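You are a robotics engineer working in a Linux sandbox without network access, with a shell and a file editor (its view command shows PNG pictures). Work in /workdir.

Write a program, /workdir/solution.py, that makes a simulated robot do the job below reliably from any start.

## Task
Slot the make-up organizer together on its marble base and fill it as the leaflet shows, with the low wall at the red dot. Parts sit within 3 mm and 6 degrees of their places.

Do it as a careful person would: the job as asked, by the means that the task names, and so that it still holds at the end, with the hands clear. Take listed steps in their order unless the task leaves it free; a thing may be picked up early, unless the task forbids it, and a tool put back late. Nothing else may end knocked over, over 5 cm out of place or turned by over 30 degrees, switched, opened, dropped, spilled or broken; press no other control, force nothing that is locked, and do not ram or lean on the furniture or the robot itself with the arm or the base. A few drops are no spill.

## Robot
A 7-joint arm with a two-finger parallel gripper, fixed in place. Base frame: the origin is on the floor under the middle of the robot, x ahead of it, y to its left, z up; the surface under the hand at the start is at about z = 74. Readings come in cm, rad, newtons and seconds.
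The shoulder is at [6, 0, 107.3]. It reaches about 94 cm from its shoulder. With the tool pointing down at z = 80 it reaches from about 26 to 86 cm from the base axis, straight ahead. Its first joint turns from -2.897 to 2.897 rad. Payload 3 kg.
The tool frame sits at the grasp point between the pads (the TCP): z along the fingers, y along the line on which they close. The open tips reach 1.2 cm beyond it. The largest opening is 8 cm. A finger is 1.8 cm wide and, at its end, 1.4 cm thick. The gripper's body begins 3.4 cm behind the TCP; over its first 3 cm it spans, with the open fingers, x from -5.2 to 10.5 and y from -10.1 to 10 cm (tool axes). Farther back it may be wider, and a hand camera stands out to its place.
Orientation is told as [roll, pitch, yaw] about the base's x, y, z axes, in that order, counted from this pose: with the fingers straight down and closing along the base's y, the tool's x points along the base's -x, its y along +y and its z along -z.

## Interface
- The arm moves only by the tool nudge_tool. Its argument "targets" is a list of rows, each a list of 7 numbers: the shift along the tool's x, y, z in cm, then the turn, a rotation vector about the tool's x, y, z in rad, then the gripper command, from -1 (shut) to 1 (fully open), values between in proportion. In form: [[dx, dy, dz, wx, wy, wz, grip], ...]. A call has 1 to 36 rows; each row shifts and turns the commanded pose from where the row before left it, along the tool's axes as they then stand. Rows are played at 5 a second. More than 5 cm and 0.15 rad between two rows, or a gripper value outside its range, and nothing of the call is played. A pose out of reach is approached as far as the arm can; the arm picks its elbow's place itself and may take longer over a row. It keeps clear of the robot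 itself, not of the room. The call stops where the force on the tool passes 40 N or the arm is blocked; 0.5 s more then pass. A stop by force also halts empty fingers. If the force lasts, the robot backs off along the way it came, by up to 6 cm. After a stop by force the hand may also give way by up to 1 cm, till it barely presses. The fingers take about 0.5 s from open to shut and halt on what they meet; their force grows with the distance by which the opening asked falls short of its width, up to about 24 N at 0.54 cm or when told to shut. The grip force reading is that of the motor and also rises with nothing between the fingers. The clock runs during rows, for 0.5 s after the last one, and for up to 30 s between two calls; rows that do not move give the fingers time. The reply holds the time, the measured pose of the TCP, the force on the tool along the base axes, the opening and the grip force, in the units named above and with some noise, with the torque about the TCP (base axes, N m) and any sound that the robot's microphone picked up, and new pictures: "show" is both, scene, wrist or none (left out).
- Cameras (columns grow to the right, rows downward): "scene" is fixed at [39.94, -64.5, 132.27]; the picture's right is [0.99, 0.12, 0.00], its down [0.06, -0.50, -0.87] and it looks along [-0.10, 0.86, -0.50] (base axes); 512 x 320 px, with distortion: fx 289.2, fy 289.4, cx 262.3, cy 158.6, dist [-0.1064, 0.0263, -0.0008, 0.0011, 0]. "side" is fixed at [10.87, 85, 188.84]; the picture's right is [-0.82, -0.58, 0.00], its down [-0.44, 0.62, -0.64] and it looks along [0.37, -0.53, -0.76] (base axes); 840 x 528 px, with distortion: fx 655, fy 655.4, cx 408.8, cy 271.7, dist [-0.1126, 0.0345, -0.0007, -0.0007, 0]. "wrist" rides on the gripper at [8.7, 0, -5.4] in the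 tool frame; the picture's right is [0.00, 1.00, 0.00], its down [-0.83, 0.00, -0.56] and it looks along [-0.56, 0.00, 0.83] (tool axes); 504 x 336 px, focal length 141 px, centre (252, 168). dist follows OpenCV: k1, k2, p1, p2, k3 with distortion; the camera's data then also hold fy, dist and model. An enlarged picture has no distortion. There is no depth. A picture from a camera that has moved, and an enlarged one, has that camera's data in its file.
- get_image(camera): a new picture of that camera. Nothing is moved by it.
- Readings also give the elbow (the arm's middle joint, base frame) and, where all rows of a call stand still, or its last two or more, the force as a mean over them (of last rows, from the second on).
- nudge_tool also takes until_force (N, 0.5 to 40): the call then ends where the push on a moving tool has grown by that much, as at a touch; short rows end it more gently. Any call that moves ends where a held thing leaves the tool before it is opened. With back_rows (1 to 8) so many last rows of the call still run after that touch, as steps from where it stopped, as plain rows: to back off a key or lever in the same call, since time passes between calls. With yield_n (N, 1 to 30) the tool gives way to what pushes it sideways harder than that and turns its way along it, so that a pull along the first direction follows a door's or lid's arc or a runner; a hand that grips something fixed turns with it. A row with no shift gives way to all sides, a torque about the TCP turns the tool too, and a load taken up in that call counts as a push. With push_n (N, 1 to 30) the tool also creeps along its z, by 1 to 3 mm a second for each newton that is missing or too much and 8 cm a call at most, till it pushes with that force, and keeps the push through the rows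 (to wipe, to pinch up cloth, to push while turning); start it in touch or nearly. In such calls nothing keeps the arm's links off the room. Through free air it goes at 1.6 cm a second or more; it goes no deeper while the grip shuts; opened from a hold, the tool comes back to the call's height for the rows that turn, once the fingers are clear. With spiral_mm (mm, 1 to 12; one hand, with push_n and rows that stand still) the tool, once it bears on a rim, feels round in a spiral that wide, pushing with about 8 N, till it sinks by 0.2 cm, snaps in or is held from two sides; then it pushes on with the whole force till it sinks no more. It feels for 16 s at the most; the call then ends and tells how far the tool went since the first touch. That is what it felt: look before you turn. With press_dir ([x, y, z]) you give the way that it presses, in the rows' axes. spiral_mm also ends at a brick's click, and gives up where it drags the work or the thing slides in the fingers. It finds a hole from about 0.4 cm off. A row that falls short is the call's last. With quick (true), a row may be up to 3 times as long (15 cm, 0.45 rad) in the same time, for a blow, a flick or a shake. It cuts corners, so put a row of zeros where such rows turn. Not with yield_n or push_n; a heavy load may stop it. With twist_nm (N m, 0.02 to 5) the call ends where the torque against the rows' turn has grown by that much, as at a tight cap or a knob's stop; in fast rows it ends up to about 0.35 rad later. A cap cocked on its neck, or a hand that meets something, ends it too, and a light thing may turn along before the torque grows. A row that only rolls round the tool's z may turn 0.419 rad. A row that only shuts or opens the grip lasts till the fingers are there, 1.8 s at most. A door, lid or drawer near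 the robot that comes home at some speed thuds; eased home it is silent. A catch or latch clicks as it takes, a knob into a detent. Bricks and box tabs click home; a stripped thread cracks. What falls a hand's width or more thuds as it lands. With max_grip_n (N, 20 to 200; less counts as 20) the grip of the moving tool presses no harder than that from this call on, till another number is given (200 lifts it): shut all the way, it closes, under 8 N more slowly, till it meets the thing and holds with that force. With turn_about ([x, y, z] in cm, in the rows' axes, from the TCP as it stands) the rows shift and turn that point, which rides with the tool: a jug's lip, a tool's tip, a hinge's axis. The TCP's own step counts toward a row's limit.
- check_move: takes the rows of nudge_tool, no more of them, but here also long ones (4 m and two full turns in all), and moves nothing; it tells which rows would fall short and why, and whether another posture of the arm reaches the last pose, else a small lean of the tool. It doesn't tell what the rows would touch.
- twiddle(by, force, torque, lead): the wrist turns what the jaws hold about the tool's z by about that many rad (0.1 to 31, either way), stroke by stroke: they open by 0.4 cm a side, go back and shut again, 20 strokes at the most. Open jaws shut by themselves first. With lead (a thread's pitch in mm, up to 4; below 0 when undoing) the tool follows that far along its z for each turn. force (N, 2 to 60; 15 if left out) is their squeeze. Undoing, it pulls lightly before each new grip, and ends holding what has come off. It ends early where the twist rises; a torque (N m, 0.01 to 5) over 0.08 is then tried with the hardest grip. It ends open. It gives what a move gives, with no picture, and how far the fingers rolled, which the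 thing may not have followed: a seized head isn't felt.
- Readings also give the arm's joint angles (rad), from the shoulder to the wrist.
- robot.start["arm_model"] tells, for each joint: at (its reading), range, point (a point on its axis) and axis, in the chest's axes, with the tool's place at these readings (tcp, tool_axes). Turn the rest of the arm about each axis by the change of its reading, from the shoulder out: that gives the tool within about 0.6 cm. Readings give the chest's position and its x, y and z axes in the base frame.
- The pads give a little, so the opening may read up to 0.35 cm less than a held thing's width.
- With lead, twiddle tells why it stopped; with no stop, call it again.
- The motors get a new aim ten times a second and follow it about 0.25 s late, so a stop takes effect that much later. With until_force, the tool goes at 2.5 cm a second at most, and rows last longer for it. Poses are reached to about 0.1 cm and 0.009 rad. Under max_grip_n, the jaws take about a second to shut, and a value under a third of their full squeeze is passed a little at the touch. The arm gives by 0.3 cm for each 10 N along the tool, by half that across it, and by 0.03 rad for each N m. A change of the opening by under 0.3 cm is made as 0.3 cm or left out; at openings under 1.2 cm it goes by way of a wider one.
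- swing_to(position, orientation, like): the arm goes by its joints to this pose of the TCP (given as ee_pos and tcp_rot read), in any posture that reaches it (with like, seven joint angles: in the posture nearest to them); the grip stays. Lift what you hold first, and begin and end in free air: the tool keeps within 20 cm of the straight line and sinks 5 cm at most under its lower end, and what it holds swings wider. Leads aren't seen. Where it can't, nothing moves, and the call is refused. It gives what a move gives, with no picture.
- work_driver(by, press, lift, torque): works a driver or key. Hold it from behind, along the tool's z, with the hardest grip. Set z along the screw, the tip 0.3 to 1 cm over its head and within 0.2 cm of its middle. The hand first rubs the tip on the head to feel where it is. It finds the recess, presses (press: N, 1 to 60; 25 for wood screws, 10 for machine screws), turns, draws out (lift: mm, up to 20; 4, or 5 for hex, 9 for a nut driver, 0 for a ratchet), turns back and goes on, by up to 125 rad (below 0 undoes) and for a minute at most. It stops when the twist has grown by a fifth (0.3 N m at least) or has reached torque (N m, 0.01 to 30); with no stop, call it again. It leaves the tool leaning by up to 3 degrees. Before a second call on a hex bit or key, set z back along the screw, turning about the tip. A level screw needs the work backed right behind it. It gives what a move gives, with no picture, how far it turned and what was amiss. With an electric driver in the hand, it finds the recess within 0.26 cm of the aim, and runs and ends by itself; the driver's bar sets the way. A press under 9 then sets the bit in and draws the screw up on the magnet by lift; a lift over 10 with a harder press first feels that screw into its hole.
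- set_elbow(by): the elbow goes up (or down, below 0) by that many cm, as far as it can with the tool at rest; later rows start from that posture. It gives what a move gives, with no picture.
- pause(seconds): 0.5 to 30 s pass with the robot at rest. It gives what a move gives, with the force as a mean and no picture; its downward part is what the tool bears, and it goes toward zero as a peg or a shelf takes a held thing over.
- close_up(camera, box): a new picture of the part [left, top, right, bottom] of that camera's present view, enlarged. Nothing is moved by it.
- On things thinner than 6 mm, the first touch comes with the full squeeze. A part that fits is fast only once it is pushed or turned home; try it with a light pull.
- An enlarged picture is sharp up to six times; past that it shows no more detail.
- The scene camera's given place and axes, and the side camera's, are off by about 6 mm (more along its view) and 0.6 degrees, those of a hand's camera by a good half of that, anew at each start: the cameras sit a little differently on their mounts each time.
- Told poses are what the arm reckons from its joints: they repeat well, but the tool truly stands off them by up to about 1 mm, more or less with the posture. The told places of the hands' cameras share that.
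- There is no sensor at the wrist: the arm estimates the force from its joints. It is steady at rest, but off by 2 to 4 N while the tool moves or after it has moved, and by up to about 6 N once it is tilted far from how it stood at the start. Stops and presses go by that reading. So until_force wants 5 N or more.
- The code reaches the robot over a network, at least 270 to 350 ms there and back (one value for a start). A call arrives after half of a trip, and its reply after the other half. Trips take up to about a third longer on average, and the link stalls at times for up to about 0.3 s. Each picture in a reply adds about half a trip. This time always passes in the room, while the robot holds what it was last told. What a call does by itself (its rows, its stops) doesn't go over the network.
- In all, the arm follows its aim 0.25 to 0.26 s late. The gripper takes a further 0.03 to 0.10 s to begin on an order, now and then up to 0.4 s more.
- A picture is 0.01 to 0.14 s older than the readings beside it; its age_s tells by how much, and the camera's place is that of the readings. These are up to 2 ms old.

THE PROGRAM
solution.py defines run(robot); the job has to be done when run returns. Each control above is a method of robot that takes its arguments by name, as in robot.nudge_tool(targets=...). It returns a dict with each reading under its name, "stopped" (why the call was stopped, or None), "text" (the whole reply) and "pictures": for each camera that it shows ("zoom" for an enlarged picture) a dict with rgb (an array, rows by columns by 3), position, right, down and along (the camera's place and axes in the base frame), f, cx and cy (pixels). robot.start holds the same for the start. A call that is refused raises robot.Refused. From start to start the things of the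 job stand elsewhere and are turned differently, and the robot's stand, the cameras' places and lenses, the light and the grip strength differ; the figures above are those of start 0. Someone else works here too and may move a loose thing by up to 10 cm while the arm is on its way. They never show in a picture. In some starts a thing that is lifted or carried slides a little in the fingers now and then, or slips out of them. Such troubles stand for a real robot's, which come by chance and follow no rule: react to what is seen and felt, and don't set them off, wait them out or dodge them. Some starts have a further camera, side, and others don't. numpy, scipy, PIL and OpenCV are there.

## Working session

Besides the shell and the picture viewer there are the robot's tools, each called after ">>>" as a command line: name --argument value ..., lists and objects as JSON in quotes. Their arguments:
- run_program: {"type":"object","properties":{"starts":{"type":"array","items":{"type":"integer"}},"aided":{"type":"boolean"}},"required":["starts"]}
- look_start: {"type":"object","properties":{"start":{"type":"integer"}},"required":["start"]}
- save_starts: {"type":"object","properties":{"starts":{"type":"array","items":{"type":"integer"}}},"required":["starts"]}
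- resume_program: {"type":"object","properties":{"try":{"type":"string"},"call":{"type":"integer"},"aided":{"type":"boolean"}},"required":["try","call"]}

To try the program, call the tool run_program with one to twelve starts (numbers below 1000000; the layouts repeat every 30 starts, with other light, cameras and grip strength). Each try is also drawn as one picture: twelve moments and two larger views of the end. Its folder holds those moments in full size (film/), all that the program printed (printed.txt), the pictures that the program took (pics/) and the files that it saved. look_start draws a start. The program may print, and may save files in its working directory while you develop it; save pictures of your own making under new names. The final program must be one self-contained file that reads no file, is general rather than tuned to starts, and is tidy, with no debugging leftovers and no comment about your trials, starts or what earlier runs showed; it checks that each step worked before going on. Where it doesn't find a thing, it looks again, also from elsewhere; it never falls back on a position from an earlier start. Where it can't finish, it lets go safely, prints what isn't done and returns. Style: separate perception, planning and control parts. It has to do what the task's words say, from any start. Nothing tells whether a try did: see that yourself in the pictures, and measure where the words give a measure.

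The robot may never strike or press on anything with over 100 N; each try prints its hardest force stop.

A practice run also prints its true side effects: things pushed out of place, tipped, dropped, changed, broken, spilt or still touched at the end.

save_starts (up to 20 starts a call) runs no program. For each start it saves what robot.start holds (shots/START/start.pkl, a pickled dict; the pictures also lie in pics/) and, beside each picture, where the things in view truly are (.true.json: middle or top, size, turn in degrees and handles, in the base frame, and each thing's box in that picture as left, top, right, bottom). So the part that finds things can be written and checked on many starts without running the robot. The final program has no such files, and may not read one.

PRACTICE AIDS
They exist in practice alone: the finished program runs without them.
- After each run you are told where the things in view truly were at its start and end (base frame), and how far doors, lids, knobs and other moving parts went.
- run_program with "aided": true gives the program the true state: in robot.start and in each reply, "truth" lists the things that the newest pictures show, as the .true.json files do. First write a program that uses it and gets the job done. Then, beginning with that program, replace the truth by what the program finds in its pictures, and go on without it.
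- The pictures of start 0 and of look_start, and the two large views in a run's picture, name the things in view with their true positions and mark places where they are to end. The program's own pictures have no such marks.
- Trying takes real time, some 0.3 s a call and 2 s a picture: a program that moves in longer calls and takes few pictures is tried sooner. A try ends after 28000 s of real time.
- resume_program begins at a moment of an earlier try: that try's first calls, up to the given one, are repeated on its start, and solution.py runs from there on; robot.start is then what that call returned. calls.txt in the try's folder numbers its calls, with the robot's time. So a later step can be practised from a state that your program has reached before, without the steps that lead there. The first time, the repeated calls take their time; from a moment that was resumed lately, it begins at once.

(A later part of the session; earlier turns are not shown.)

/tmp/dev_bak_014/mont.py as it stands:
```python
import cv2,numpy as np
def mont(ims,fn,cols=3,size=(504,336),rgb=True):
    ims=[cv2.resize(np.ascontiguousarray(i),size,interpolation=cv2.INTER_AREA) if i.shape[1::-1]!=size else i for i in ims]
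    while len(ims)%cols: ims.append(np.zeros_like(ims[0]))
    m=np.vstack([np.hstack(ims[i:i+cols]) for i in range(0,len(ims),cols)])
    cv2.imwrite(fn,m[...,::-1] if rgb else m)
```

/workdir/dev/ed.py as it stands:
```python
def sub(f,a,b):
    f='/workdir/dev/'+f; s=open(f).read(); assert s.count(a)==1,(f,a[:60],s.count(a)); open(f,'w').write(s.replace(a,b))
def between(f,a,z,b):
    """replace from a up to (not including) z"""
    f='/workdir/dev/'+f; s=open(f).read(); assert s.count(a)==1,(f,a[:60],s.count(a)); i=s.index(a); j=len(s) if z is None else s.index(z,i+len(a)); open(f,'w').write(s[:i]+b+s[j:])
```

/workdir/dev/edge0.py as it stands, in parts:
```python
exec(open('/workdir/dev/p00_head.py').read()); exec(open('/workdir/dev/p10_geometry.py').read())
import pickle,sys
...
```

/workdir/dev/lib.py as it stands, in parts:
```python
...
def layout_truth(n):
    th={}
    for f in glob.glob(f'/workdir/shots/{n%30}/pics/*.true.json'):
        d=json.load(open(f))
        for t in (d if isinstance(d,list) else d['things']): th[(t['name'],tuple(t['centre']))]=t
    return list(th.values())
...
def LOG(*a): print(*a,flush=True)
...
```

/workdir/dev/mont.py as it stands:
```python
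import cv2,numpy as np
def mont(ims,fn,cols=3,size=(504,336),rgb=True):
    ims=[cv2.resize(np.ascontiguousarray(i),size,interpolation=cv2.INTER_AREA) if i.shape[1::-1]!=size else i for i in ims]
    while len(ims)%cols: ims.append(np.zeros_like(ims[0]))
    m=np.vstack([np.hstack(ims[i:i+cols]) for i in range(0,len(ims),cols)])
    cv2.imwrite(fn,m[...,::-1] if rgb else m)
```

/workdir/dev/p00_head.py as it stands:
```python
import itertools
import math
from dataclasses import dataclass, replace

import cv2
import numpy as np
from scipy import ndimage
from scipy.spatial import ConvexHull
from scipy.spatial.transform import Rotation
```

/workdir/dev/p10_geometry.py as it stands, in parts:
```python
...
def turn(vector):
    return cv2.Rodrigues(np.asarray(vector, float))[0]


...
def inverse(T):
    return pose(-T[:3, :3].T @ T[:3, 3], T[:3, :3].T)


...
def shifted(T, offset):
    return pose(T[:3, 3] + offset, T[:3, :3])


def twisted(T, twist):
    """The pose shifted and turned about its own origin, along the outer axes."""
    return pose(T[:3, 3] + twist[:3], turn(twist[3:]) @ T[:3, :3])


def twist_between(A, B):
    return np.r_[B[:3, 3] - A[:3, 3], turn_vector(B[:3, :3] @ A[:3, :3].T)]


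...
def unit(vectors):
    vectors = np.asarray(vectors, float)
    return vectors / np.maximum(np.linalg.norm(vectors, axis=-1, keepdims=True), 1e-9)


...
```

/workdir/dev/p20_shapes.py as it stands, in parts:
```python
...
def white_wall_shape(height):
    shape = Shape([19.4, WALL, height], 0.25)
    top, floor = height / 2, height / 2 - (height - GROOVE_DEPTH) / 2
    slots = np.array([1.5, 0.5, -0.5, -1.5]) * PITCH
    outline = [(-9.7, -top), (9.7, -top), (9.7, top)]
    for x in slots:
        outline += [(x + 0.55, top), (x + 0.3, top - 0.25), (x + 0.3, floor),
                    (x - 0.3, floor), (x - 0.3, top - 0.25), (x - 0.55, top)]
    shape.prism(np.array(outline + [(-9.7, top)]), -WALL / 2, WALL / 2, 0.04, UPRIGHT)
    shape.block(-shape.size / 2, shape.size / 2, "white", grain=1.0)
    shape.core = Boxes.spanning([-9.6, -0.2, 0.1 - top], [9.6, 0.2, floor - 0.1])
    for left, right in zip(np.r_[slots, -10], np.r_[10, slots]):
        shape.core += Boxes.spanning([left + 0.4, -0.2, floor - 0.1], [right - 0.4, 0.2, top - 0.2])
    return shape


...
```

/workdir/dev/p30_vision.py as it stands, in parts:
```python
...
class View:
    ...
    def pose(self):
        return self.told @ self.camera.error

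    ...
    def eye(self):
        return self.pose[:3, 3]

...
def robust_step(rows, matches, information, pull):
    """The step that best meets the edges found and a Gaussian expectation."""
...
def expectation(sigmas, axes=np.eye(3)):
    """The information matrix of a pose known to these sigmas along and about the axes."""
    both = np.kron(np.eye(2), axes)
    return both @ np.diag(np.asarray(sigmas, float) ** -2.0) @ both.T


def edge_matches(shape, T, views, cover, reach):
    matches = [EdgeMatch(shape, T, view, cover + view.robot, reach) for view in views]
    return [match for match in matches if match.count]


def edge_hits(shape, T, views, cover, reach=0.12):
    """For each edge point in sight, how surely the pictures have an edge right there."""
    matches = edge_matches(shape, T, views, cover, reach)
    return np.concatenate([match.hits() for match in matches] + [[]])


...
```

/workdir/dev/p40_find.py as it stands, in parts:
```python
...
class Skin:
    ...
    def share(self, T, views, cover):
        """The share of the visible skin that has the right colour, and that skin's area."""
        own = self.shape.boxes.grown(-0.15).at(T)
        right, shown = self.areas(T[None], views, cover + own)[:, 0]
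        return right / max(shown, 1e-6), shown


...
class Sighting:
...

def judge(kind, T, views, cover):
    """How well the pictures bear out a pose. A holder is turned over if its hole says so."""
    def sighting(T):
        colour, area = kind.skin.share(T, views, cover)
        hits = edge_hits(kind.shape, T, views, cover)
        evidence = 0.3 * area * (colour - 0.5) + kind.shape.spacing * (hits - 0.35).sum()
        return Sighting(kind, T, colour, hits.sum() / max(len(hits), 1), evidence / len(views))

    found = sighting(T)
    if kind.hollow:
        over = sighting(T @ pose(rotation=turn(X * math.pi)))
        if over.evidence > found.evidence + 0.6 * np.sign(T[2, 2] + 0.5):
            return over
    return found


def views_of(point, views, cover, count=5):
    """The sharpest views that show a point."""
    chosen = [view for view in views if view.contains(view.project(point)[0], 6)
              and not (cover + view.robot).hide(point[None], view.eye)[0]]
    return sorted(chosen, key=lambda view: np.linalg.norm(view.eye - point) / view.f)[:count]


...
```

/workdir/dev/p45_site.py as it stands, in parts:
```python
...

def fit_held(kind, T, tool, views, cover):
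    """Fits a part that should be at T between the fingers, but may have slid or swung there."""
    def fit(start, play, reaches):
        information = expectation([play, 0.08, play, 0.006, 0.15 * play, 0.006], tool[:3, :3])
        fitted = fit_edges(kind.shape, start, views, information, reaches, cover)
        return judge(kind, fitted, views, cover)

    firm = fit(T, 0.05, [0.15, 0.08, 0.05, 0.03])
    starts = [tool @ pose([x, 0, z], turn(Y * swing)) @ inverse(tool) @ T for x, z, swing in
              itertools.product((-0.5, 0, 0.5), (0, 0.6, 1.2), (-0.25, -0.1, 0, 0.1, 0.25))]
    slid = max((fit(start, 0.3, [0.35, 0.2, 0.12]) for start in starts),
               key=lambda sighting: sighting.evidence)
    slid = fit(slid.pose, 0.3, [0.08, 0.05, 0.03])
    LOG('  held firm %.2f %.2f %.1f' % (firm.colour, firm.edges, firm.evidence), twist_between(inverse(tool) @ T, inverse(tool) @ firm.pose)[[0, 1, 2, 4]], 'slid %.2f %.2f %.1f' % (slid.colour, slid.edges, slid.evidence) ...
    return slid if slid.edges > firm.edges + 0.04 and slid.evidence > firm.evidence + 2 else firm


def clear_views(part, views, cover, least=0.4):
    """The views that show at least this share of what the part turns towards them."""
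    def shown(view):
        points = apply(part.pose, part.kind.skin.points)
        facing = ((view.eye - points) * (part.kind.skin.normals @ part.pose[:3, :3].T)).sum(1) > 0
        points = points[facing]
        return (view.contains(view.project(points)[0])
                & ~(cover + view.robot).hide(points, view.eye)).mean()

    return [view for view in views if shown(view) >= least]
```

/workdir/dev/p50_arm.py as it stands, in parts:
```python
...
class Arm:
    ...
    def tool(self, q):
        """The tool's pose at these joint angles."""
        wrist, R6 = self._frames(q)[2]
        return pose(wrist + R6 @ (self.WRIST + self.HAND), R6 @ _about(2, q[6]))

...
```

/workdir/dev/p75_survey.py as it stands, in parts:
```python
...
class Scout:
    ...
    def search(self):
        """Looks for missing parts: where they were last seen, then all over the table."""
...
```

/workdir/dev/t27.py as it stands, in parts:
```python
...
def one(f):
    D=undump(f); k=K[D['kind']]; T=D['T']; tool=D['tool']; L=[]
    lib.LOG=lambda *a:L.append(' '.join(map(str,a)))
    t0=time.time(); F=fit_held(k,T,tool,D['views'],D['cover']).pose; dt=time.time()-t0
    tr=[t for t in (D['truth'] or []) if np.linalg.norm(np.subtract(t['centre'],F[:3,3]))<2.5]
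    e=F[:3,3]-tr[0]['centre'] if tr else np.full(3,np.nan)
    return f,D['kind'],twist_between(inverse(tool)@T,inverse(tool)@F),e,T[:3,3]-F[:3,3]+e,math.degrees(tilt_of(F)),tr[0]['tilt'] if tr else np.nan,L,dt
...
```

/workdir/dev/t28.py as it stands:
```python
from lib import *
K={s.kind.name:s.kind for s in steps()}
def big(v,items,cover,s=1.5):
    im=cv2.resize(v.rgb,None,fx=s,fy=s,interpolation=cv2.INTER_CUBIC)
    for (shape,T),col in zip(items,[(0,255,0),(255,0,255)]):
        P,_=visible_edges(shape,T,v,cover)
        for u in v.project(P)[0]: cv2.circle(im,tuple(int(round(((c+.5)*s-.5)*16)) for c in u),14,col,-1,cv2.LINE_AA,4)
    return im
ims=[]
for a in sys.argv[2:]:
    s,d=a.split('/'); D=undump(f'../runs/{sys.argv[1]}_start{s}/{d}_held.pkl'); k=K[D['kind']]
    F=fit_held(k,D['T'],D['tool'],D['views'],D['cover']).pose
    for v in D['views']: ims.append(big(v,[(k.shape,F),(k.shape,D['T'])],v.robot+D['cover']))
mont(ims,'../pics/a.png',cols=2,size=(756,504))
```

```bash
cd /workdir/dev; export OMP_NUM_THREADS=1 OPENBLAS_NUM_THREADS=1; python3 - <<'E'
from ed import *
sub('p20_shapes.py','''        outline += [(x + 0.55, top), (x + 0.3, top - 0.25), (x + 0.3, floor),
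                    (x - 0.3, floor), (x - 0.3, top - 0.25), (x - 0.55, top)]''','''        outline += [(x + 0.5, top), (x + 0.3, top - 0.3), (x + 0.3, floor),
                    (x - 0.3, floor), (x - 0.3, top - 0.3), (x - 0.5, top)]''')
between('p45_site.py','def fit_held','def clear_views','''def fit_in_two(kind, T, near, far, information, reaches, cover):
    """Fits a part in a wrist view and a room view, which may be a millimetre or two apart.

    Returns the pose and the evidence for it.
    """
    expected, offset = T, np.zeros(3)
    information = block_diag(information, np.eye(3) / 0.15 ** 2)
    for reach in reaches:
        rows, matches = [], []
        for view, apart in ((near, 0), (far, 1)):
            seen = shifted(T, apart * offset)
            for match in edge_matches(kind.shape, seen, [view], cover, reach):
                rows.append(np.c_[match.rows(seen[:3, 3]), apart * match.gradient])
                matches.append(match)
        if matches:
            pull = information @ np.r_[twist_between(T, expected), -offset]
            step = robust_step(np.concatenate(rows), matches, information, pull)
            T, offset = twisted(T, step[:6]), offset + step[6:]
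    return T, (rate(kind, T, [near], cover).evidence
               + rate(kind, shifted(T, offset), [far], cover).evidence - (offset @ offset) / 0.15 ** 2)


def fit_held(kind, T, tool, near, far, cover):
    """Fits a part that should be at T between the fingers, but may have slid or swung there."""
    def fit(start, play, reaches):
        sigmas = [play, 0.08, play, 0.006, 0.12 * play, 0.006]
        return fit_in_two(kind, start, near, far, expectation(sigmas, tool[:3, :3]), reaches, cover)

    firm, firm_evidence = fit(T, 0.1, [0.25, 0.15, 0.08, 0.05, 0.03])
    down = unit(-tool[2, :3] * [1, 0, 1])
    starts = [tool @ pose(sink * down + aside * np.cross(Y, down), turn(Y * swing)) @ inverse(tool) @ T
              for sink, aside, swing in itertools.product(
                  (0, 0.7, 1.4, 2.1), (-0.45, 0.45), (-0.36, -0.22, -0.08, 0.08, 0.22, 0.36))]
    rough = sorted((fit(start, 0.4, [0.45, 0.3, 0.15]) for start in starts), key=lambda item: -item[1])
    slid, evidence = max((fit(start, 0.3, [0.15, 0.08, 0.05, 0.03]) for start, _ in rough[:3]),
                         key=lambda item: item[1])
    LOG('  held firm %.1f' % firm_evidence, twist_between(inverse(tool) @ T, inverse(tool) @ firm)[[0, 1, 2, 4]], 'slid %.1f' % evidence, twist_between(inverse(tool) @ T, inverse(tool) @ slid)[[0, 1, 2, 4]])  #DEV
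    return slid if evidence > firm_evidence + 3 + 0.1 * abs(firm_evidence) else firm


''')
between('p40_find.py','def judge','def views_of','''def rate(kind, T, views, cover):
    """How well the pictures bear out a pose."""
    colour, area = kind.skin.share(T, views, cover)
    hits = edge_hits(kind.shape, T, views, cover)
    evidence = 0.3 * area * (colour - 0.5) + kind.shape.spacing * (hits - 0.35).sum()
    return Sighting(kind, T, colour, hits.sum() / max(len(hits), 1), evidence / len(views))


def judge(kind, T, views, cover):
    """Rates a pose; a holder is turned over if its hole says so."""
    found = rate(kind, T, views, cover)
    if kind.hollow:
        over = rate(kind, T @ pose(rotation=turn(X * math.pi)), views, cover)
        if over.evidence > found.evidence + 0.6 * np.sign(T[2, 2] + 0.5):
            return over
    return found


''')
sub('p00_head.py','from scipy.spatial import ConvexHull\n','from scipy.linalg import block_diag\n')
E
sed -i "s/F=fit_held(k,T,tool,D\['views'\],D\['cover'\]).pose/F=fit_held(k,T,tool,*D['views'],D['cover'])/" t27.py; sed -i "s/D\['tool'\],D\['views'\],D\['cover'\]).pose/D['tool'],*D['views'],D['cover'])/" t28.py; time python3 t27.py 015 -v 2>&1 | grep -v Warn
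```

```text
  for k,v in rows.items(): print(k.ljust(16),len(v),np.nanmedian(v,0),np.nanstd(v,0))
  var = nanvar(a, axis=axis, dtype=dtype, out=out, ddof=ddof,
30/d071 pale hold moved [-0.5  0.3 -0. ] err [ 0.13  0.29 -0.02] was [ 0.68  0.08 -0.  ] tilt 0.2 1   held firm 0.5 [ 0.01 -0.02  0.01 -0.  ] slid 18.3 [-0.5  -0.12  0.3  -0.  ]
30/d072 pale hold moved [0.06 0.05 0.01] err [ 0.16  0.28 -0.01] was [0.11 0.18 0.06] tilt 0.3 1   held firm 17.9 [ 0.06 -0.11  0.05  0.01] slid 18.4 [-0.03 -0.13  0.11  0.02]
34/d030 pink wall moved [ 0.1   2.04 -0.  ] err [-0.03 -0.07 -0.04] was [ 0.06 -0.06  2.  ] tilt 0.7 1   held firm 8.4 [0.05 0.03 0.06 0.  ] slid 38.7 [ 0.1  -0.    2.04 -0.  ]
34/d031 pink wall moved [-0.15  0.4   0.08] err [-0.03 -0.07  0.07] was [-0.18 -0.08  0.47] tilt 0.7 1   held firm 20.1 [-0.06 -0.    0.02 -0.  ] slid 37.3 [-0.15  0.01  0.4   0.08]
34/d050 yellow br moved [-0.38  0.17  0.03] err [nan nan nan] was [nan nan nan] tilt 89.7 nan   held firm 21.0 [-0.    0.    0.06 -0.  ] slid 27.7 [-0.38  0.01  0.17  0.03]
35/d016 low wall  moved [ 0.06 -0.1  -0.01] err [-0.07 -0.04 -0.26] was [-0.03  0.03 -0.36] tilt 1.5 0   held firm 38.0 [ 0.06  0.04 -0.1  -0.01] slid 39.2 [ 0.24  0.08 -0.41 -0.01]
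35/d113 purple li moved [ 0.08 -0.08  0.  ] err [-0.02  0.02 -0.02] was [-0.09  0.14 -0.1 ] tilt 1.6 0   held firm 24.7 [ 0.08  0.12 -0.08  0.  ] slid 22.0 [ 0.08  0.13 -0.12 -0.04]
35/d136 yellow br moved [-0.03  0.49  0.  ] err [nan nan nan] was [nan nan nan] tilt 0.1 nan   held firm 7.6 [ 0.17 -0.02  0.17  0.01] slid 41.7 [-0.03  0.02  0.49  0.  ]
40/d065 bottle    moved [ 0.21 -0.33  0.  ] err [ 0.01 -0.07  0.  ] was [ 0.02  0.13 -0.32] tilt 0.3 0   held firm 60.3 [ 0.21  0.02 -0.33  0.  ] slid 60.1 [ 0.25  0.02 -0.38 -0.  ]
44/d085 pale hold moved [ 0.06 -0.04  0.  ] err [ 0.   -0.07 -0.05] was [-0.02  0.03 -0.12] tilt 3.6 1   held firm 16.6 [ 0.06  0.1  -0.04  0.  ] slid 18.1 [0.29 0.11 0.   0.1 ]
44/d088 pale hold moved [ 0.51 -0.06  0.19] err [ 0.06 -0.06  0.01] was [-0.28  0.04 -0.37] tilt 11.1 11   held firm 9.2 [ 0.09  0.06 -0.1  -0.  ] slid 17.1 [ 0.51  0.1  -0.06  0.19]
44/d091 pale hold moved [ 0.61 -0.06  0.26] err [0.03 0.   0.06] was [-0.38  0.04 -0.4 ] tilt 15.2 15   held firm 6.1 [ 0.03 -0.02 -0.09  0.  ] slid 18.6 [ 0.61  0.04 -0.06  0.26]
58/d048 dark hold moved [0.2  0.39 0.  ] err [ 0.1  -0.06 -0.34] was [ 0.42 -0.23 -0.05] tilt 0.5 0   held firm 1.7 [0.2  0.02 0.02 0.  ] slid 11.2 [ 0.2  -0.15  0.39  0.  ]
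61/d012 medium wa moved [ 0.01 -0.1  -0.  ] err [ 0.07 -0.3  -0.25] was [ 0.07 -0.32 -0.35] tilt 1.3 0   held firm 44.5 [ 0.01  0.   -0.1  -0.  ] slid 49.3 [ 0.35  0.   -0.42 -0.01]
61/d018 low wall  moved [ 0.   -0.03  0.  ] err [ 0.11 -0.38 -0.16] was [ 0.1  -0.38 -0.19] tilt 0.7 1   held firm 36.0 [ 0.    0.   -0.03  0.  ] slid 41.2 [ 0.45  0.01 -0.24  0.01]
61/d069 bottle    moved [ 0.2  -0.29  0.  ] err [-0.05 -0.17  0.04] was [ 0.01 -0.05 -0.29] tilt 0.2 0   held firm 60.8 [ 0.2   0.05 -0.29  0.  ] slid 61.4 [ 0.22  0.06 -0.31  0.  ]
66/d022 low wall  moved [ 0.33 -0.4   0.  ] err [ 0.09  0.   -0.04] was [ 0.07  0.33 -0.45] tilt 0.2 0   held firm 36.7 [0.07 0.   0.01 0.  ] slid 46.1 [ 0.33 -0.01 -0.4   0.  ]
85/d045 dark hold moved [-0.83  0.61 -0.  ] err [-0.24 -0.17 -0.05] was [ 0.66 -0.68 -0.07] tilt 0.1 0   held firm -1.6 [0.05 0.15 0.09 0.  ] slid 13.1 [-0.83 -0.06  0.61 -0.  ]
85/d046 dark hold moved [-0.01 -0.01 -0.  ] err [ 0.19 -0.5  -0.51] was [ 0.2  -0.48 -0.52] tilt 0.2 0   held firm 16.2 [-0.01  0.02 -0.01 -0.  ] slid 12.1 [-0.7  -0.09 -0.07 -0.01]
85/d080 orange li moved [-0.02 -0.02  0.  ] err [ 0.11 -0.15  0.01] was [ 0.12 -0.15 -0.01] tilt 4.5 1   held firm 16.3 [-0.02 -0.   -0.02  0.  ] slid 16.3 [-0.01 -0.   -0.03  0.01]
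85/d083 orange li moved [0.   0.01 0.  ] err [ 0.16 -0.13 -0.04] was [ 0.16 -0.12 -0.04] tilt 0.4 4   held firm 17.1 [ 0.   -0.01  0.01  0.  ] slid 17.1 [ 0.01 -0.01 -0.01  0.01]
85/d086 orange li moved [-0.05 -0.04  0.  ] err [ 0.12 -0.09  0.  ] was [ 0.14 -0.08 -0.07] tilt 0.1 4   held firm 17.3 [-0.05 -0.02 -0.04  0.  ] slid 17.3 [-0.04 -0.02 -0.06  0.01]
wall             99 [-0.   0.   0.   0.3] [0.06 0.08 0.06 0.37]
holder           66 [ 0.    0.   -0.02 -0.27] [0.07 0.1  0.08 0.57]
bottle           12 [ 0.   -0.06  0.06  0.2 ] [0.04 0.08 0.03 0.44]
brush            23 [nan nan nan nan] [nan nan nan nan]
lipstick         16 [-0.   -0.02  0.   -0.06] [0.08 0.08 0.03 1.71]
time 1.8850642266096893
real	3m31.795s
user	6m42.856s
sys	0m7.566s
```

```bash
cd /workdir/dev; export OMP_NUM_THREADS=1 OPENBLAS_NUM_THREADS=1; python3 t28.py 015 85/d080 30/d071 58/d048
```

```text
  held firm 16.3 [-0.02 -0.   -0.02  0.  ] slid 16.3 [-0.01 -0.   -0.03  0.01]
  held firm 0.5 [ 0.01 -0.02  0.01 -0.  ] slid 18.3 [-0.5  -0.12  0.3  -0.  ]
  held firm 1.7 [0.2  0.02 0.02 0.  ] slid 11.2 [ 0.2  -0.15  0.39  0.  ]
```

View /workdir/pics/a.png

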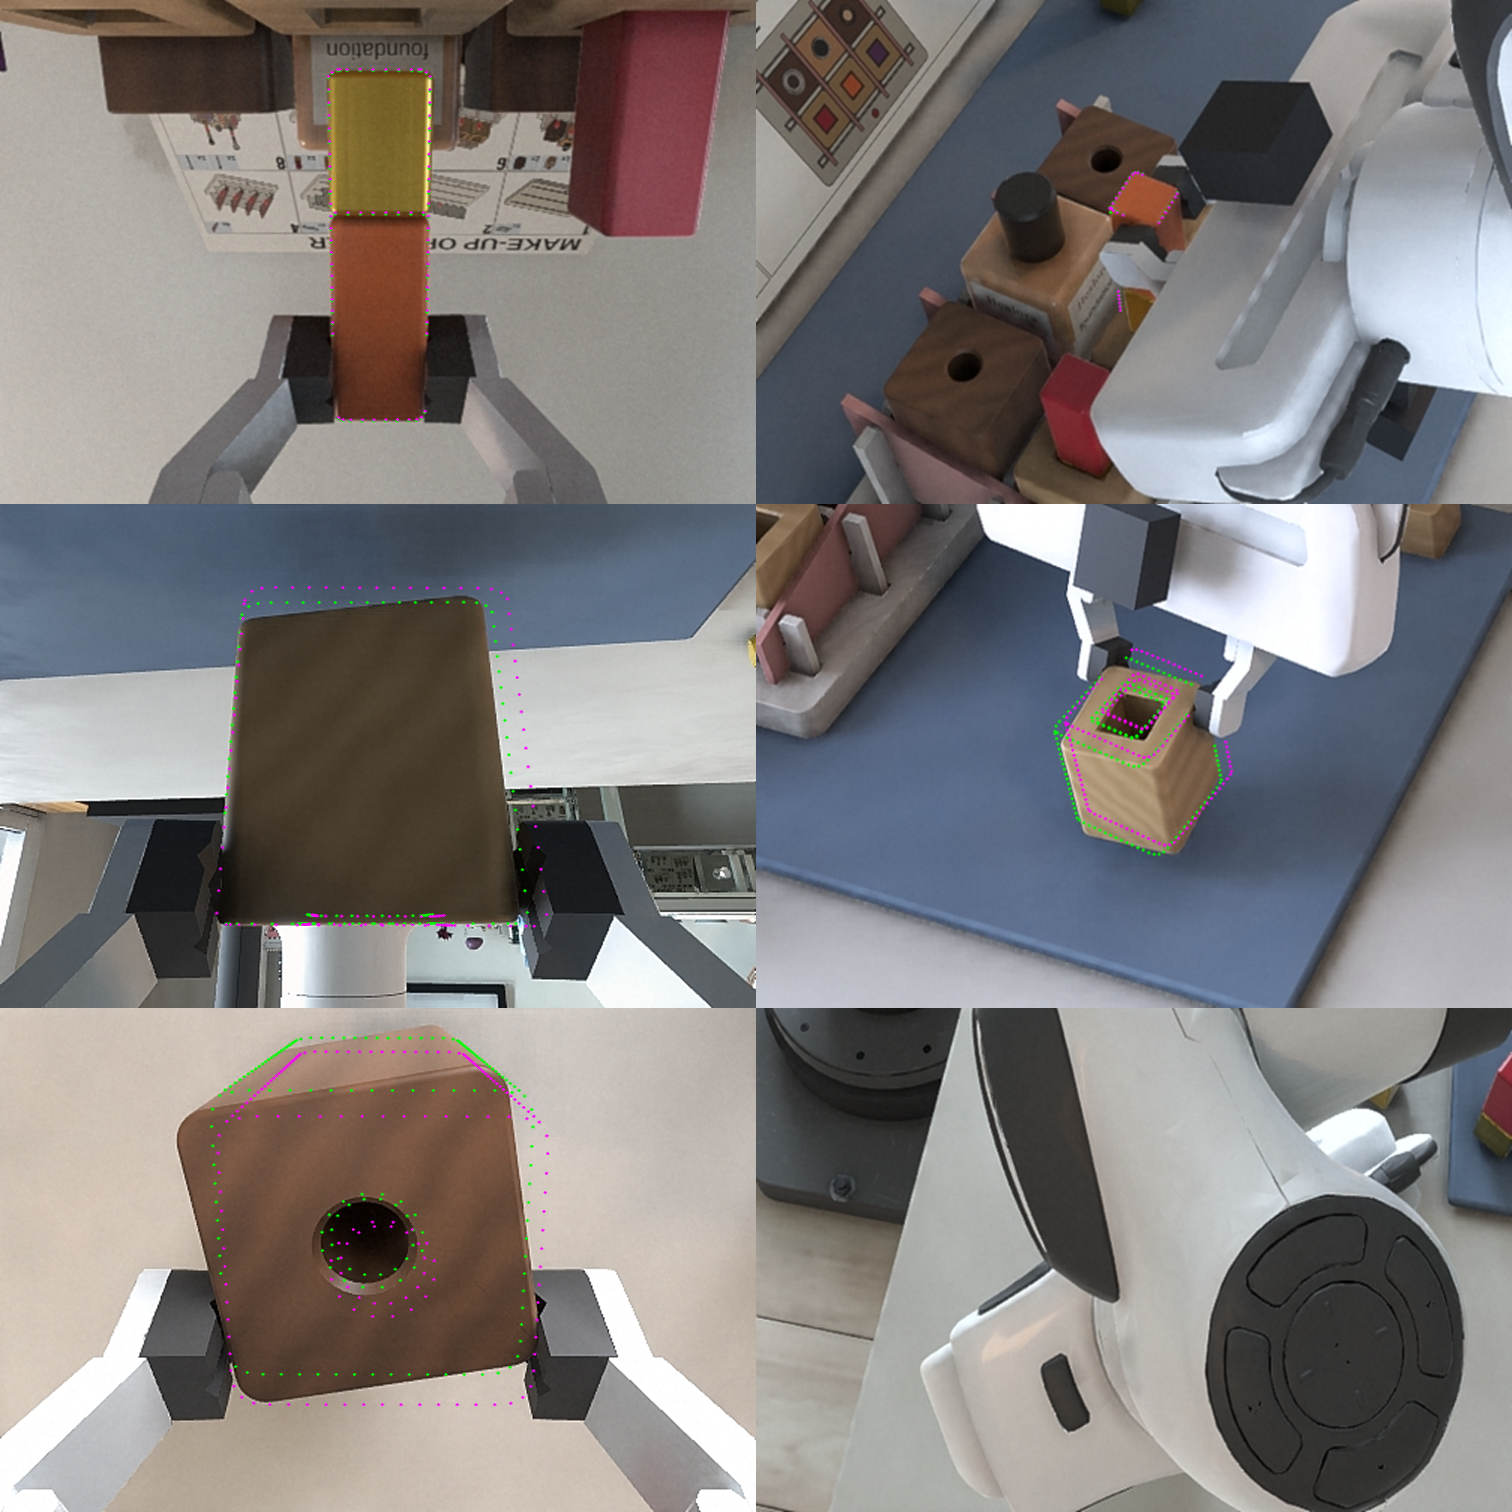

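```bash
cd /workdir/runs; for s in 34 30; do echo "--- $s"; grep -n -B8 -A3 "slipped" 015_start$s/log.txt | cut -c1-220; done; echo; grep -h -A2 "rough" 015_start*/log.txt | grep -v "^--" | grep -v pre | grep -v wall | cut -c1-200
```

```text
--- 34
160- 848   review yellow brush c0.79 e0.61 [-0.007 -0.012  0.064  0.003 -0.    -0.004]
161- 849   rejected teal brush [32.468 22.588 74.603] 0.99 0.45 gap -1.05
162- 849   found teal brush [36.962 25.77  74.908] tilt 87 c0.99 e0.71
163- 854 == dark holder to seat  from [ 89.748 -25.702  77.57 ] to [66.33   0.463 80.143] pad [1.712 0.    3.512] tilts 46 45 cost 3.5 2.3
164- 860   pre c0.93 e0.94 [ 0.031  0.083 -0.04  -0.     0.016 -0.007]
165- 863   grip 4.74 43.4 [ 0.8 -3.1  0.9]
166- 865   swing the held thing left the tool; the commanded pose is now the measured one [ 0.011 -0.005 -0.015  0.001  0.023  0.001 -0.016]
167- 865   lost dark holder [ 83.91  -23.92   90.154]
168: 865 TROUBLE the dark holder slipped out of the fingers
169- 874   review red lipstick c0.86 e0.84 [-0.024 -0.002  0.069 -0.021  0.013 -0.003]
170- 877   found dark holder [ 93.114 -23.793  77.574] tilt 179 c0.94 e0.83
171- 887   review dark holder c0.98 e0.90 [ 0.008  0.007 -0.021  0.002  0.012 -0.002]
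--- 30
187-1032   review yellow brush c0.96 e0.69 [0.217 0.111 0.008 0.004 0.001 0.03 ]
188-1032   review pale holder c0.96 e0.90 [-0.105 -0.224  0.034 -0.021 -0.002  0.162]
189-1032 TROUBLE the pale holder isn't as it was
190-1037 == pale holder to seat  from [56.127 -8.609 77.436] to [60.908 21.051 79.169] pad [0.  0.  2.7] tilts 0 0 cost 0.0 2.3
191-1041   pre c0.99 e0.89 [-0.025 -0.094 -0.028  0.003 -0.007  0.017]
192-1046   grip 4.73 36.3 [ 0.4  1.  -1.1]
193-1050   swing the held thing left the tool; the commanded pose is now the measured one [-0.31  -0.034 -0.066  0.054  0.035 -0.031  1.754]
194-1050   lost pale holder [57.53  -0.224 87.75 ]
195:1050 TROUBLE the pale holder slipped out of the fingers
196-1056   review orange lipstick c0.76 e0.82 [-0.014 -0.042  0.103  0.001  0.009 -0.019]
197-1056   review red lipstick c0.83 e0.78 [-0.051 -0.066  0.02   0.002  0.009  0.004]
198-1056   review dark holder c0.96 e0.76 [-0.056 -0.032  0.145 -0.004  0.003 -0.008]

 297   grip 0.52 37.3 [-9.3 -2.7  2.7]
 975 == pale holder aside rough from [91.542 -6.782 76.512] to [56.336 -8.528 77.363] pad [-1.65  0.    2.66] tilts 30 30 cost 8.1 1.0
 983   grip 4.82 36.9 [ 0.8  0.7 -1.2]
 284   grip 0.76 23.6 [-8.1 -0.8  2.7]
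 273   grip 0.49 30.2 [-6.9  0.   2.2]
 284   grip 0.68 25.7 [-6.  -0.3  1.4]
 284   grip 0.76 27.0 [-6.5 -1.2  1.5]
 688 == dark holder aside rough from [ 88.724 -28.997  77.638] to [ 34.389 -44.629  77.57 ] pad [1.615 0.    3.577] tilts 22 22 cost 9.0 1.0
 697   grip 4.9 26.3 [-0.9 -0.2  0.1]
 667 == dark holder aside rough from [ 89.316 -27.058  77.626] to [ 30.296 -46.792  77.547] pad [1.615 0.    3.577] tilts 22 23 cost 10.8 1.1
 672   lost dark holder [ 89.316 -27.058  77.626]
 672 TROUBLE a part has been moved
 290   grip 0.7 21.2 [-5.1 -2.3  1.5]
 290   grip 0.55 24.5 [-7.2 -2.5  0.6]
 648 == dark holder aside rough from [93.62  -3.467 77.558] to [ 50.365 -24.539  77.559] pad [-1.683  0.     3.538] tilts 38 38 cost 7.8 1.5
 658   grip 4.85 24.4 [-0.7 -2.2 -2. ]
```

```bash
cd /workdir/runs; grep -n -B45 -A3 "doesn't go in" 015_start35/log.txt | cut -c1-170 | head -90
```

```text
133- 761     down [0.056 0.025 0.238] [-1.1 -1.7 -2.2]
134- 764     down [0.066 0.005 0.138] [-1.5 -0.9 -0.8]
135- 767     down [ 0.056 -0.005 -0.022] [-1.1 -0.1 -1. ]
136- 767   short -0.02 drop 0.6
137- 771   done c0.92 e0.71 [ 0.115 -0.044 -0.003  0.008  0.008  0.002]
138- 772 == bottle to seat  from [ 50.363 -27.566  76.404] to [66.195 20.891 81.98 ] pad [-0.212  0.     2.512] tilts 47 45 cost 1.4 1.8
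139- 777   pre c0.93 e0.72 [ 0.228  0.117 -0.369 -0.007  0.017  0.   ]
140- 781   grip 4.79 30.3 [-1.1  0.6  2.9]
141- 793   held firm 0.76 0.67 15.6 [ 0.101  0.05   0.005 -0.01 ] slid 0.69 0.70 17.2 [ 0.188  0.048  0.084 -0.033]
142- 796   assembly 0.54 [-0.015  0.06  -0.054 -0.001 -0.001 -0.006]
143- 801     down [-0.01  -0.008  5.471] [-3.6  0.9  0.4]
144- 812     down [ 0.05  -0.021  0.362] [1.4 3.6 1.9]
145- 815     down [ 0.09  -0.056  0.151] [0.4 3.7 2.3]
146- 819     down [ 0.096 -0.056  0.151] [0.7 4.6 7.3]
147- 821   short 0.15 drop 0.0
148- 826   done c0.73 e0.42 [ 0.008  0.012 -0.036 -0.001  0.004  0.003]
149- 828 == pale holder to seat  from [62.866 -5.908 77.367] to [60.715 26.404 79.066] pad [0.039 0.    2.297] tilts 7 8 cost 0.0 1.1
150- 833   pre c0.99 e0.83 [-0.055  0.042 -0.086  0.001  0.    -0.007]
151- 837   grip 4.75 30.0 [-1.5  0.7  2.2]
152- 849   held firm 0.82 0.43 5.5 [-0.071  0.029 -0.012 -0.003] slid 0.83 0.70 15.0 [-0.188  0.058 -0.004  0.016]
153- 852   assembly 0.64 [ 0.22  -0.094  0.08   0.002  0.002 -0.005]
154- 858     down [ 0.106 -0.002  3.234] [-4.4  0.   6.1]
155- 859   short 3.23 drop 1.0
156- 866   held firm 0.85 0.70 14.4 [-0.026  0.008 -0.011 -0.005] slid 0.86 0.70 14.4 [-0.056  0.014 -0.057 -0.017]
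157- 869   assembly 0.56 [ 0.261 -0.058  0.066  0.001  0.001 -0.005]
158- 875     down [0.065 0.019 3.259] [-1.9  1.   3.5]
159- 877 stopped stopped in row 4: the force on the tool changed by as much as was asked; the commanded pose now lies on the row's line, as far along as the tool got [-1.
160- 879     down [0.017 0.009 3.24 ] [-1.5  0.5  1.1]
161- 879   short 2.84 drop 1.0
162- 885   held firm 0.81 0.66 12.9 [-0.025  0.015 -0.045  0.001] slid 0.81 0.68 13.3 [-0.026  0.027 -0.05   0.001]
163- 888   assembly 0.58 [ 0.266 -0.103  0.073  0.002  0.001 -0.007]
164- 894     down [ 0.198 -0.049  3.289] [-3.1  0.2  5. ]
165- 896   short 3.29 drop 1.0
166- 901   held firm 0.82 0.66 12.5 [ 0.012 -0.002 -0.052  0.004] slid 0.82 0.65 12.5 [ 0.014  0.001 -0.059  0.007]
167- 903   assembly 0.56 [ 0.253 -0.095  0.059  0.002  0.001 -0.007]
168- 909     down [-0.026  0.054  3.326] [-4.1  1.1  5.3]
169- 910   short 3.33 drop 1.0
170- 917   held firm 0.80 0.64 12.0 [-0.008  0.     0.014 -0.   ] slid 0.80 0.65 12.2 [-0.008  0.004  0.017 -0.001]
171- 920   assembly 0.56 [ 0.276 -0.094  0.051  0.002  0.    -0.008]
172- 928     down [0.063 0.186 3.334] [-2.1  1.   4.8]
173- 929   short 3.33 drop 1.0
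174- 935   held firm 0.84 0.65 12.6 [-0.012  0.001 -0.014  0.001] slid 0.85 0.67 13.1 [-0.004  0.005  0.02  -0.004]
175- 938   assembly 0.56 [ 0.253 -0.077  0.063  0.001  0.001 -0.006]
176- 943     down [ 0.029 -0.098  3.335] [-1.8 -0.2  6.3]
177- 945   short 3.33 drop 1.0
178: 946 TROUBLE the pale holder doesn't go in
179- 954   held firm 0.96 0.61 10.1 [ 0.025 -0.028  0.022 -0.005] slid 0.99 0.83 16.1 [0.131 0.004 0.099 0.006]
180- 960     down [ 0.04  -0.036  0.363] [-0.9  0.3 -1. ]
181- 962     down [ 0.05  -0.036  0.103] [-2.   0.2 -0.4]
```

```bash
cd /workdir/dev; cat > st.py <<'E'
import sys,glob,re,collections
R=collections.defaultdict(list)
for f in sorted(glob.glob(f'/workdir/runs/{sys.argv[1]}*/log.txt')):
    cur=None
    for l in open(f):
        m=re.match(r'\s*(\d+) == (\w+ ?\w*) (to seat|aside)',l)
        if m: cur=[f.split('start')[1].split('/')[0]+'@'+m[1],[]]; R[m[2].split()[-1] if 'wall' not in m[2] and 'holder' not in m[2] else m[2],m[3]].append(cur)
        m=re.search(r'short (\S+)',l)
        if m and cur: cur[1].append(float(m[1]))
for k,v in R.items():
    one=[c[1][0] for c in v if len(c[1])==1]
    print(k,len(v),'first try',len(one),'range',one and (min(one),max(one)),'| multi',[(c[0],c[1]) for c in v if len(c[1])>1])
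E
python3 st.py 015
```

```text
('tall wall', 'to seat') 12 first try 10 range (-0.18, 0.17) | multi [('30@285', [0.64, -0.04]), ('66@277', [0.39, 0.45, 0.26])]
('medium wall', 'to seat') 12 first try 11 range (-0.09, 0.1) | multi [('57@331', [0.6, -0.08])]
('low wall', 'to seat') 12 first try 12 range (-0.38, 0.29) | multi []
('pink wall', 'to seat') 49 first try 48 range (-0.5, 0.19) | multi []
('dark holder', 'to seat') 26 first try 18 range (-0.12, 0.08) | multi [('40@671', [5.71, 5.69, 5.69, -0.08]), ('44@638', [5.22, 5.23, 5.25, -0.09]), ('58@614', [5.73, -0.04]), ('58@735', [5.67, 5.66, 5.68, -0.07]), ('61@816', [3.94, 3.89, -0.05])]
('bottle', 'to seat') 10 first try 4 range (-0.08, 0.15) | multi []
('pale holder', 'to seat') 15 first try 10 range (-0.07, 0.06) | multi [('35@828', [3.23, 2.84, 3.29, 3.33, 3.33, 3.33, 0.01]), ('44@805', [3.72, -0.03]), ('44@1007', [1.32, 1.15, -0.03])]
('brush', 'aside') 7 first try 7 range (-0.3, 0.16) | multi []
('pale holder', 'aside') 2 first try 2 range (-0.07, 0.05) | multi []
('lipstick', 'to seat') 12 first try 11 range (-0.48, 0.1) | multi [('85@964', [2.55, 2.96, 0.04])]
('brush', 'to seat') 8 first try 7 range (-0.16, 0.17) | multi [('35@1268', [3.95, 3.94, 3.93, 3.93, -0.07])]
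('dark holder', 'aside') 3 first try 2 range (-0.42, 0.15) | multi []
```

```bash
cd /workdir/runs; p(){ echo "--- $1 @$2"; awk -v t=$2 '$1>=t' 015_start$1/log.txt | awk 'NR>1 && /==/{exit} {print}' | cut -c1-150 | grep -v "slid\b.*xx" | sed 's/slid.*//' | head -${3:-22}; }; p 40 671; p 44 638 12; p 58 735 12; p 61 816 14;  p 66 277 22; p 35 1268 12
```

```text
--- 40 @671
 671 == dark holder to seat  from [ 46.668 -13.765  77.679] to [71.351 11.504 80.236] pad [0.039 0.    3.197] tilts 7 8 cost 0.0 0.5
 675   pre c0.88 e0.90 [-0.039 -0.077 -0.025 -0.002  0.008 -0.002]
 678   grip 4.77 32.7 [ 0.1  1.2 -2.4]
 681   swing None [ 0.214  0.002 -0.214  0.001 -0.005  0.001  0.003]
 694   held firm 0.97 0.75 20.9 [-0.209  0.001  0.011 -0.   ] 
 700   assembly 0.56 [ 0.106  0.001  0.044 -0.004 -0.001 -0.006]
 705     down [ 0.059 -0.002  5.712] [-0.1  1.6  4.8]
 707   short 5.71 drop 0.0
 716   held firm 0.96 0.73 20.3 [-0.001 -0.     0.011 -0.001] 
 719   assembly 0.55 [ 0.149 -0.001  0.046 -0.004 -0.001 -0.006]
 725     down [0.037 0.026 5.69 ] [-1.   1.1  4.6]
 727   short 5.69 drop 0.0
 737   held firm 0.96 0.74 20.6 [-0.002 -0.007  0.013 -0.   ] 
 741   assembly 0.54 [ 0.147  0.001  0.048 -0.004 -0.001 -0.006]
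 745     down [ 0.181 -0.029  5.694] [-1.2  2.3  4.7]
 747   short 5.69 drop 0.0
 753   held firm 0.97 0.74 20.6 [-0.006 -0.007 -0.031  0.   ] 
 756   assembly 0.55 [ 0.133  0.001  0.056 -0.003  0.    -0.006]
 764     down [-0.165  0.01   5.458] [1.8 1.7 1.1]
 768     down [-0.125 -0.03   0.358] [-0.2  2.5  1.4]
 770     down [-0.095 -0.04   0.088] [-0.9  0.6  2.3]
 772     down [-0.125 -0.02  -0.072] [0.3 0.9 3.1]
--- 44 @638
 638   done c0.99 e0.67 [ 0.085 -0.085 -0.011  0.007 -0.002 -0.   ]
--- 58 @735
 735   done c0.94 e0.39 [-0.092 -0.024  0.035  0.012 -0.018  0.006]
--- 61 @816
 816 == dark holder to seat  from [ 84.374 -31.929  77.616] to [66.368 -4.537 80.21 ] pad [-0.115  0.     3.577] tilts 23 23 cost 1.0 0.3
 821   pre c0.99 e0.92 [ 0.035  0.023 -0.044  0.004  0.004  0.017]
 825   grip 4.77 21.6 [-1.6  2.1  0.3]
 835   held firm 0.94 0.78 18.8 [ 0.03   0.028 -0.048  0.002] 
 837   assembly 0.54 [-0.072 -0.03   0.044 -0.    -0.003 -0.006]
 842     down [0.029 0.009 5.393] [-0.3  2.3 -1.4]
 844 stopped stopped in row 8: the force on the tool changed by as much as was asked; the commanded pose now lies on the row's line, as far along as t
 844     down [0.009 0.049 4.343] [-0.2  0.3 -2.3]
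 844   short 3.94 drop 0.0
 852   held firm 0.94 0.70 15.8 [ 0.121  0.009 -0.045  0.007] 
 855   assembly 0.53 [-0.092 -0.022  0.054 -0.001 -0.003 -0.007]
 861     down [ 0.002 -0.028  5.425] [-0.7  1.4 -0.1]
 863 stopped stopped in row 8: the force on the tool changed by as much as was asked; the commanded pose now lies on the row's line, as far along as t
 865     down [0.042 0.012 4.295] [-0.4  1.9  1.2]
--- 66 @277
 277 == tall wall to seat rough from [82.092 32.086 78.341] to [74.013  6.095 79.02 ] pad [-0.078  0.     2.59 ] tilts 19 15 cost 3.2 0.2
 287   pre c0.95 e0.79 [ 0.163  0.032  0.003 -0.001 -0.013 -0.001]
 290   grip 0.7 21.2 [-5.1 -2.3  1.5]
 303   held firm 0.99 0.61 16.1 [-0.105  0.016  0.167 -0.008] 
 306   assembly 0.79 [0.162 0.034 0.066 0.001 0.002 0.002]
 311     down [-0.024  0.03   0.389] [-0.3  0.   4.5]
 312   short 0.39 drop 0.0
 318   held firm 0.98 0.62 17.2 [-0.067 -0.012  0.036 -0.002] 
 321   assembly 0.84 [ 0.124 -0.003  0.056  0.     0.002  0.003]
 327     down [ 0.047 -0.028  0.45 ] [-0.4  0.2  4.4]
 328   short 0.45 drop 0.0
 337   held firm 0.99 0.64 18.6 [ 0.009  0.012  0.044 -0.001] 
 340   assembly 0.83 [ 0.139 -0.001  0.051  0.     0.002  0.003]
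 346     down [0.064 0.045 0.423] [-0.9  0.4  2.9]
 349     down [0.039 0.077 0.26 ] [-0.2  2.5  6.2]
 350   short 0.26 drop 0.0
 354   done c1.00 e0.84 [ 0.011  0.015 -0.005 -0.003 -0.001  0.001]
--- 35 @1268
1268 == teal brush to seat  from [ 77.035 -11.995  82.475] to [66.284 26.322 87.271] pad [ 0.212  0.    -0.788] tilts 45 45 cost 1.3 1.3
1275   pre c0.74 e0.82 [ 0.167 -0.048  0.204 -0.009  0.002  0.001]
1279   grip 1.1 29.7 [-0.6  1.8  2.9]
1291   held firm 0.89 0.29 -2.1 [-0.012  0.011 -0.034  0.003] 
1297   held firm 0.95 0.63 13.6 [-0.005  0.014 -0.018  0.002] 
1300   assembly 0.47 [ 0.025 -0.187  0.041 -0.005 -0.005  0.001]
1300   host c0.90 e0.61 [-0.01  -0.14   0.024 -0.005 -0.005  0.003]
1308     down [0.012 0.007 3.954] [-2.5 -0.1  6.4]
1309   short 3.95 drop 0.0
1315   held firm 0.96 0.71 17.4 [-0.004  0.026 -0.003 -0.003] 
1318   assembly 0.47 [ 0.042 -0.173  0.049 -0.005 -0.005  0.   ]
1318   host c0.90 e0.59 [ 0.085 -0.164  0.031 -0.006 -0.005 -0.007]
```

```bash
cd /workdir/runs; grep -n "found\|furniture\|base\|blockers\|TROUBLE" 015_start66/log.txt | cut -c1-200 | head -30; ls 015_start66/*search* | head -3; cd ../dev; python3 - <<'E'
from lib import *
for n in range(30):
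    T=layout_truth(n); low=[t for t in T if 'low' in t['name']][0]['centre']; o=np.array([low[0]-5.3,low[1]-26])
    far=[(t['name'].split()[0][:4]+t['name'].split()[-1][:3],t['centre'],t['yaw'],t['tilt'],round(float(np.linalg.norm(np.subtract(t['centre'],[6,0,107.3]))),1)) for t in T if 'wall' not in t['name'] and np.linalg.norm(np.subtract(t['centre'],[6,0,107.3]))>87]
    print(n,o.round(),*far)
E
```

```text
2:  26 base [68.512  6.07  76.52 ] 0.93 [-0.262 -0.08   0.737 -0.005  0.001 -0.002]
4: 117 furniture [-0.07   0.144 -0.035  0.002 -0.    -0.001] 0.58 leaflet [17.368  0.005 -2.408 -0.001 -0.003 -0.002] 0.61
9: 271   found bottle [ 82.405 -43.126  76.388] tilt 90 c0.92 e0.63
10: 271   found dark holder [ 69.022 -37.759  77.705] tilt 1 c0.93 e0.78
11: 271   found dark holder [41.147 -0.841 77.852] tilt 0 c0.86 e0.85
12: 271   found pale holder [53.011 -0.48  77.617] tilt 14 c0.96 e0.81
13: 271   found pale holder [ 62.77  -21.831  77.57 ] tilt 1 c0.90 e0.76
14: 271   found pale holder [ 69.698 -20.913  77.575] tilt 1 c0.95 e0.73
15: 271   found yellow brush [ 82.009 -20.76   82.759] tilt 1 c0.93 e0.66
16: 271   found orange lipstick [ 55.609 -22.386  78.609] tilt 0 c0.86 e0.72
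17: 271   found teal brush [ 82.034 -26.791  82.775] tilt 1 c0.92 e0.65
18: 271   found red lipstick [ 56.677 -30.577  78.582] tilt 2 c0.81 e0.68
19: 271   found purple lipstick [ 91.021 -22.724  77.724] tilt 1 c0.75 e0.67
130: 736 TROUBLE there is no way to bring the bottle to its place
133: 747 TROUBLE there is no way to bring the bottle to its place
136: 757 TROUBLE there is no way to bring the bottle to its place
139: 766 TROUBLE there is no way to bring the bottle to its place
142: 776 TROUBLE there is no way to bring the bottle to its place
145: 786 TROUBLE there is no way to bring the bottle to its place
148: 795 TROUBLE there is no way to bring the bottle to its place
151: 805 TROUBLE there is no way to bring the bottle to its place
0 [64. 21.] ('squabot', [87.8, -22.6, 79.6], -171.0, 0, 89.3) ('palehol', [91.5, -6.9, 76.7], 68.0, 0, 91.1)
1 [64.  1.] ('darkhol', [89.3, -26.9, 77.7], -123.0, 0, 92.4)
2 [69. 16.] ('darkhol', [84.3, -29.3, 77.7], 0.0, 0, 88.7)
3 [69. 21.]
4 [64.  6.] ('darkhol', [89.8, -25.7, 77.7], -59.0, 0, 92.5)
5 [64. 21.] ('palehol', [88.0, -7.0, 76.7], 31.0, 0, 87.8)
6 [69.  6.] ('squabot', [82.6, -43.4, 76.4], -95.0, 90, 93.3) ('squalip', [91.2, -22.9, 77.7], 122.0, 0, 93.1)
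7 [64. 11.] ('darkhol', [88.6, -17.3, 77.7], -169.0, 0, 89.4) ('darkhol', [88.9, -27.0, 77.7], 12.0, 0, 92.1)
8 [64.  6.]
9 [69. 16.] ('palehol', [91.7, -13.8, 76.7], -130.0, 0, 92.0)
10 [69.  6.] ('darkhol', [81.5, -34.5, 78.3], 8.0, 21, 87.9) ('palehol', [90.6, -27.2, 76.7], 5.0, 0, 94.0)
11 [64.  6.] ('squalip', [88.1, -25.2, 77.7], 146.0, 0, 90.8)
12 [64.  6.] ('palehol', [85.2, -25.5, 76.7], -132.0, 0, 88.7)
13 [64.  6.] ('darkhol', [88.5, -24.3, 77.7], -54.0, 0, 91.0)
14 [69.  6.] ('palehol', [91.8, -24.0, 76.7], 87.0, 0, 94.2)
15 [64. 16.] ('palehol', [87.3, -13.2, 76.7], 81.0, 0, 87.9)
16 [69.  6.] ('palehol', [78.5, -38.0, 76.7], -22.0, 0, 87.4) ('squalip', [85.0, -32.0, 78.5], -142.0, 0, 90.0)
17 [64. 21.] ('darkhol', [89.6, -8.3, 77.7], 146.0, 0, 89.1)
18 [64. 11.]
19 [64. 11.] ('palehol', [82.3, -35.4, 76.7], 54.0, 0, 89.5)
20 [69.  6.] ('darkhol', [90.8, -22.3, 77.7], 179.0, 0, 92.5)
21 [64. 11.] ('darkhol', [86.7, -25.7, 77.7], -64.0, 0, 89.7)
22 [64. 11.] ('darkhol', [89.0, -28.1, 77.7], 124.0, 0, 92.5)
23 [64. 21.] ('palehol', [92.7, -6.7, 76.7], 105.0, 0, 92.2)
24 [64. 11.] ('palehol', [86.5, -18.7, 76.7], -17.0, 0, 88.1)
25 [64. 21.] ('darkhol', [93.5, -3.7, 77.7], -172.0, 0, 92.4)
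26 [64.  6.]
27 [69. 16.] ('palehol', [89.0, -10.2, 76.7], -6.0, 0, 89.0) ('palehol', [86.6, -30.9, 76.7], -161.0, 0, 91.6)
28 [64.  1.] ('darkhol', [88.8, -29.0, 77.7], -167.0, 0, 92.6) ('palehol', [81.1, -40.4, 77.1], 97.0, 10, 90.5)
29 [64. 21.]ls: cannot access '015_start66/*search*': No such file or directory
```

```bash
cd /workdir; ls shots/6/pics runs/015_start66/film | head -30; grep -n "bottle" runs/015_start66/log.txt | head -5 | cut -c1-200; python3 - <<'E'
import cv2,glob
a=cv2.imread(sorted(glob.glob('shots/6/pics/*scene.png'))[0]); s=glob.glob('shots/6/pics/*side.png')
ims=[cv2.resize(a,(840,525),interpolation=cv2.INTER_CUBIC)]+([cv2.imread(s[0])[:525]] if s else [])
cv2.imwrite('pics/a.png',cv2.hconcat(ims))
E
```

```text
runs/015_start66/film:
00_0s.png
01_23s.png
02_59s.png
03_85s.png
04_141s.png
05_198s.png
06_250s.png
07_352s.png
08_434s.png
09_538s.png
10_738s.png
11_804s.png

shots/6/pics:
000_scene.json
000_scene.png
000_scene.true.json
000_side.json
000_side.png
000_side.true.json
000_wrist.json
000_wrist.png
000_wrist.true.json
9: 271   found bottle [ 82.405 -43.126  76.388] tilt 90 c0.92 e0.63
128: 736   review bottle c0.94 e0.65 [ 0.085 -0.057 -0.18  -0.01   0.006 -0.013]
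130: 736 TROUBLE there is no way to bring the bottle to its place
131: 747   review bottle c0.94 e0.65 [-0.03  -0.052  0.022  0.023 -0.004  0.012]
133: 747 TROUBLE there is no way to bring the bottle to its place
```

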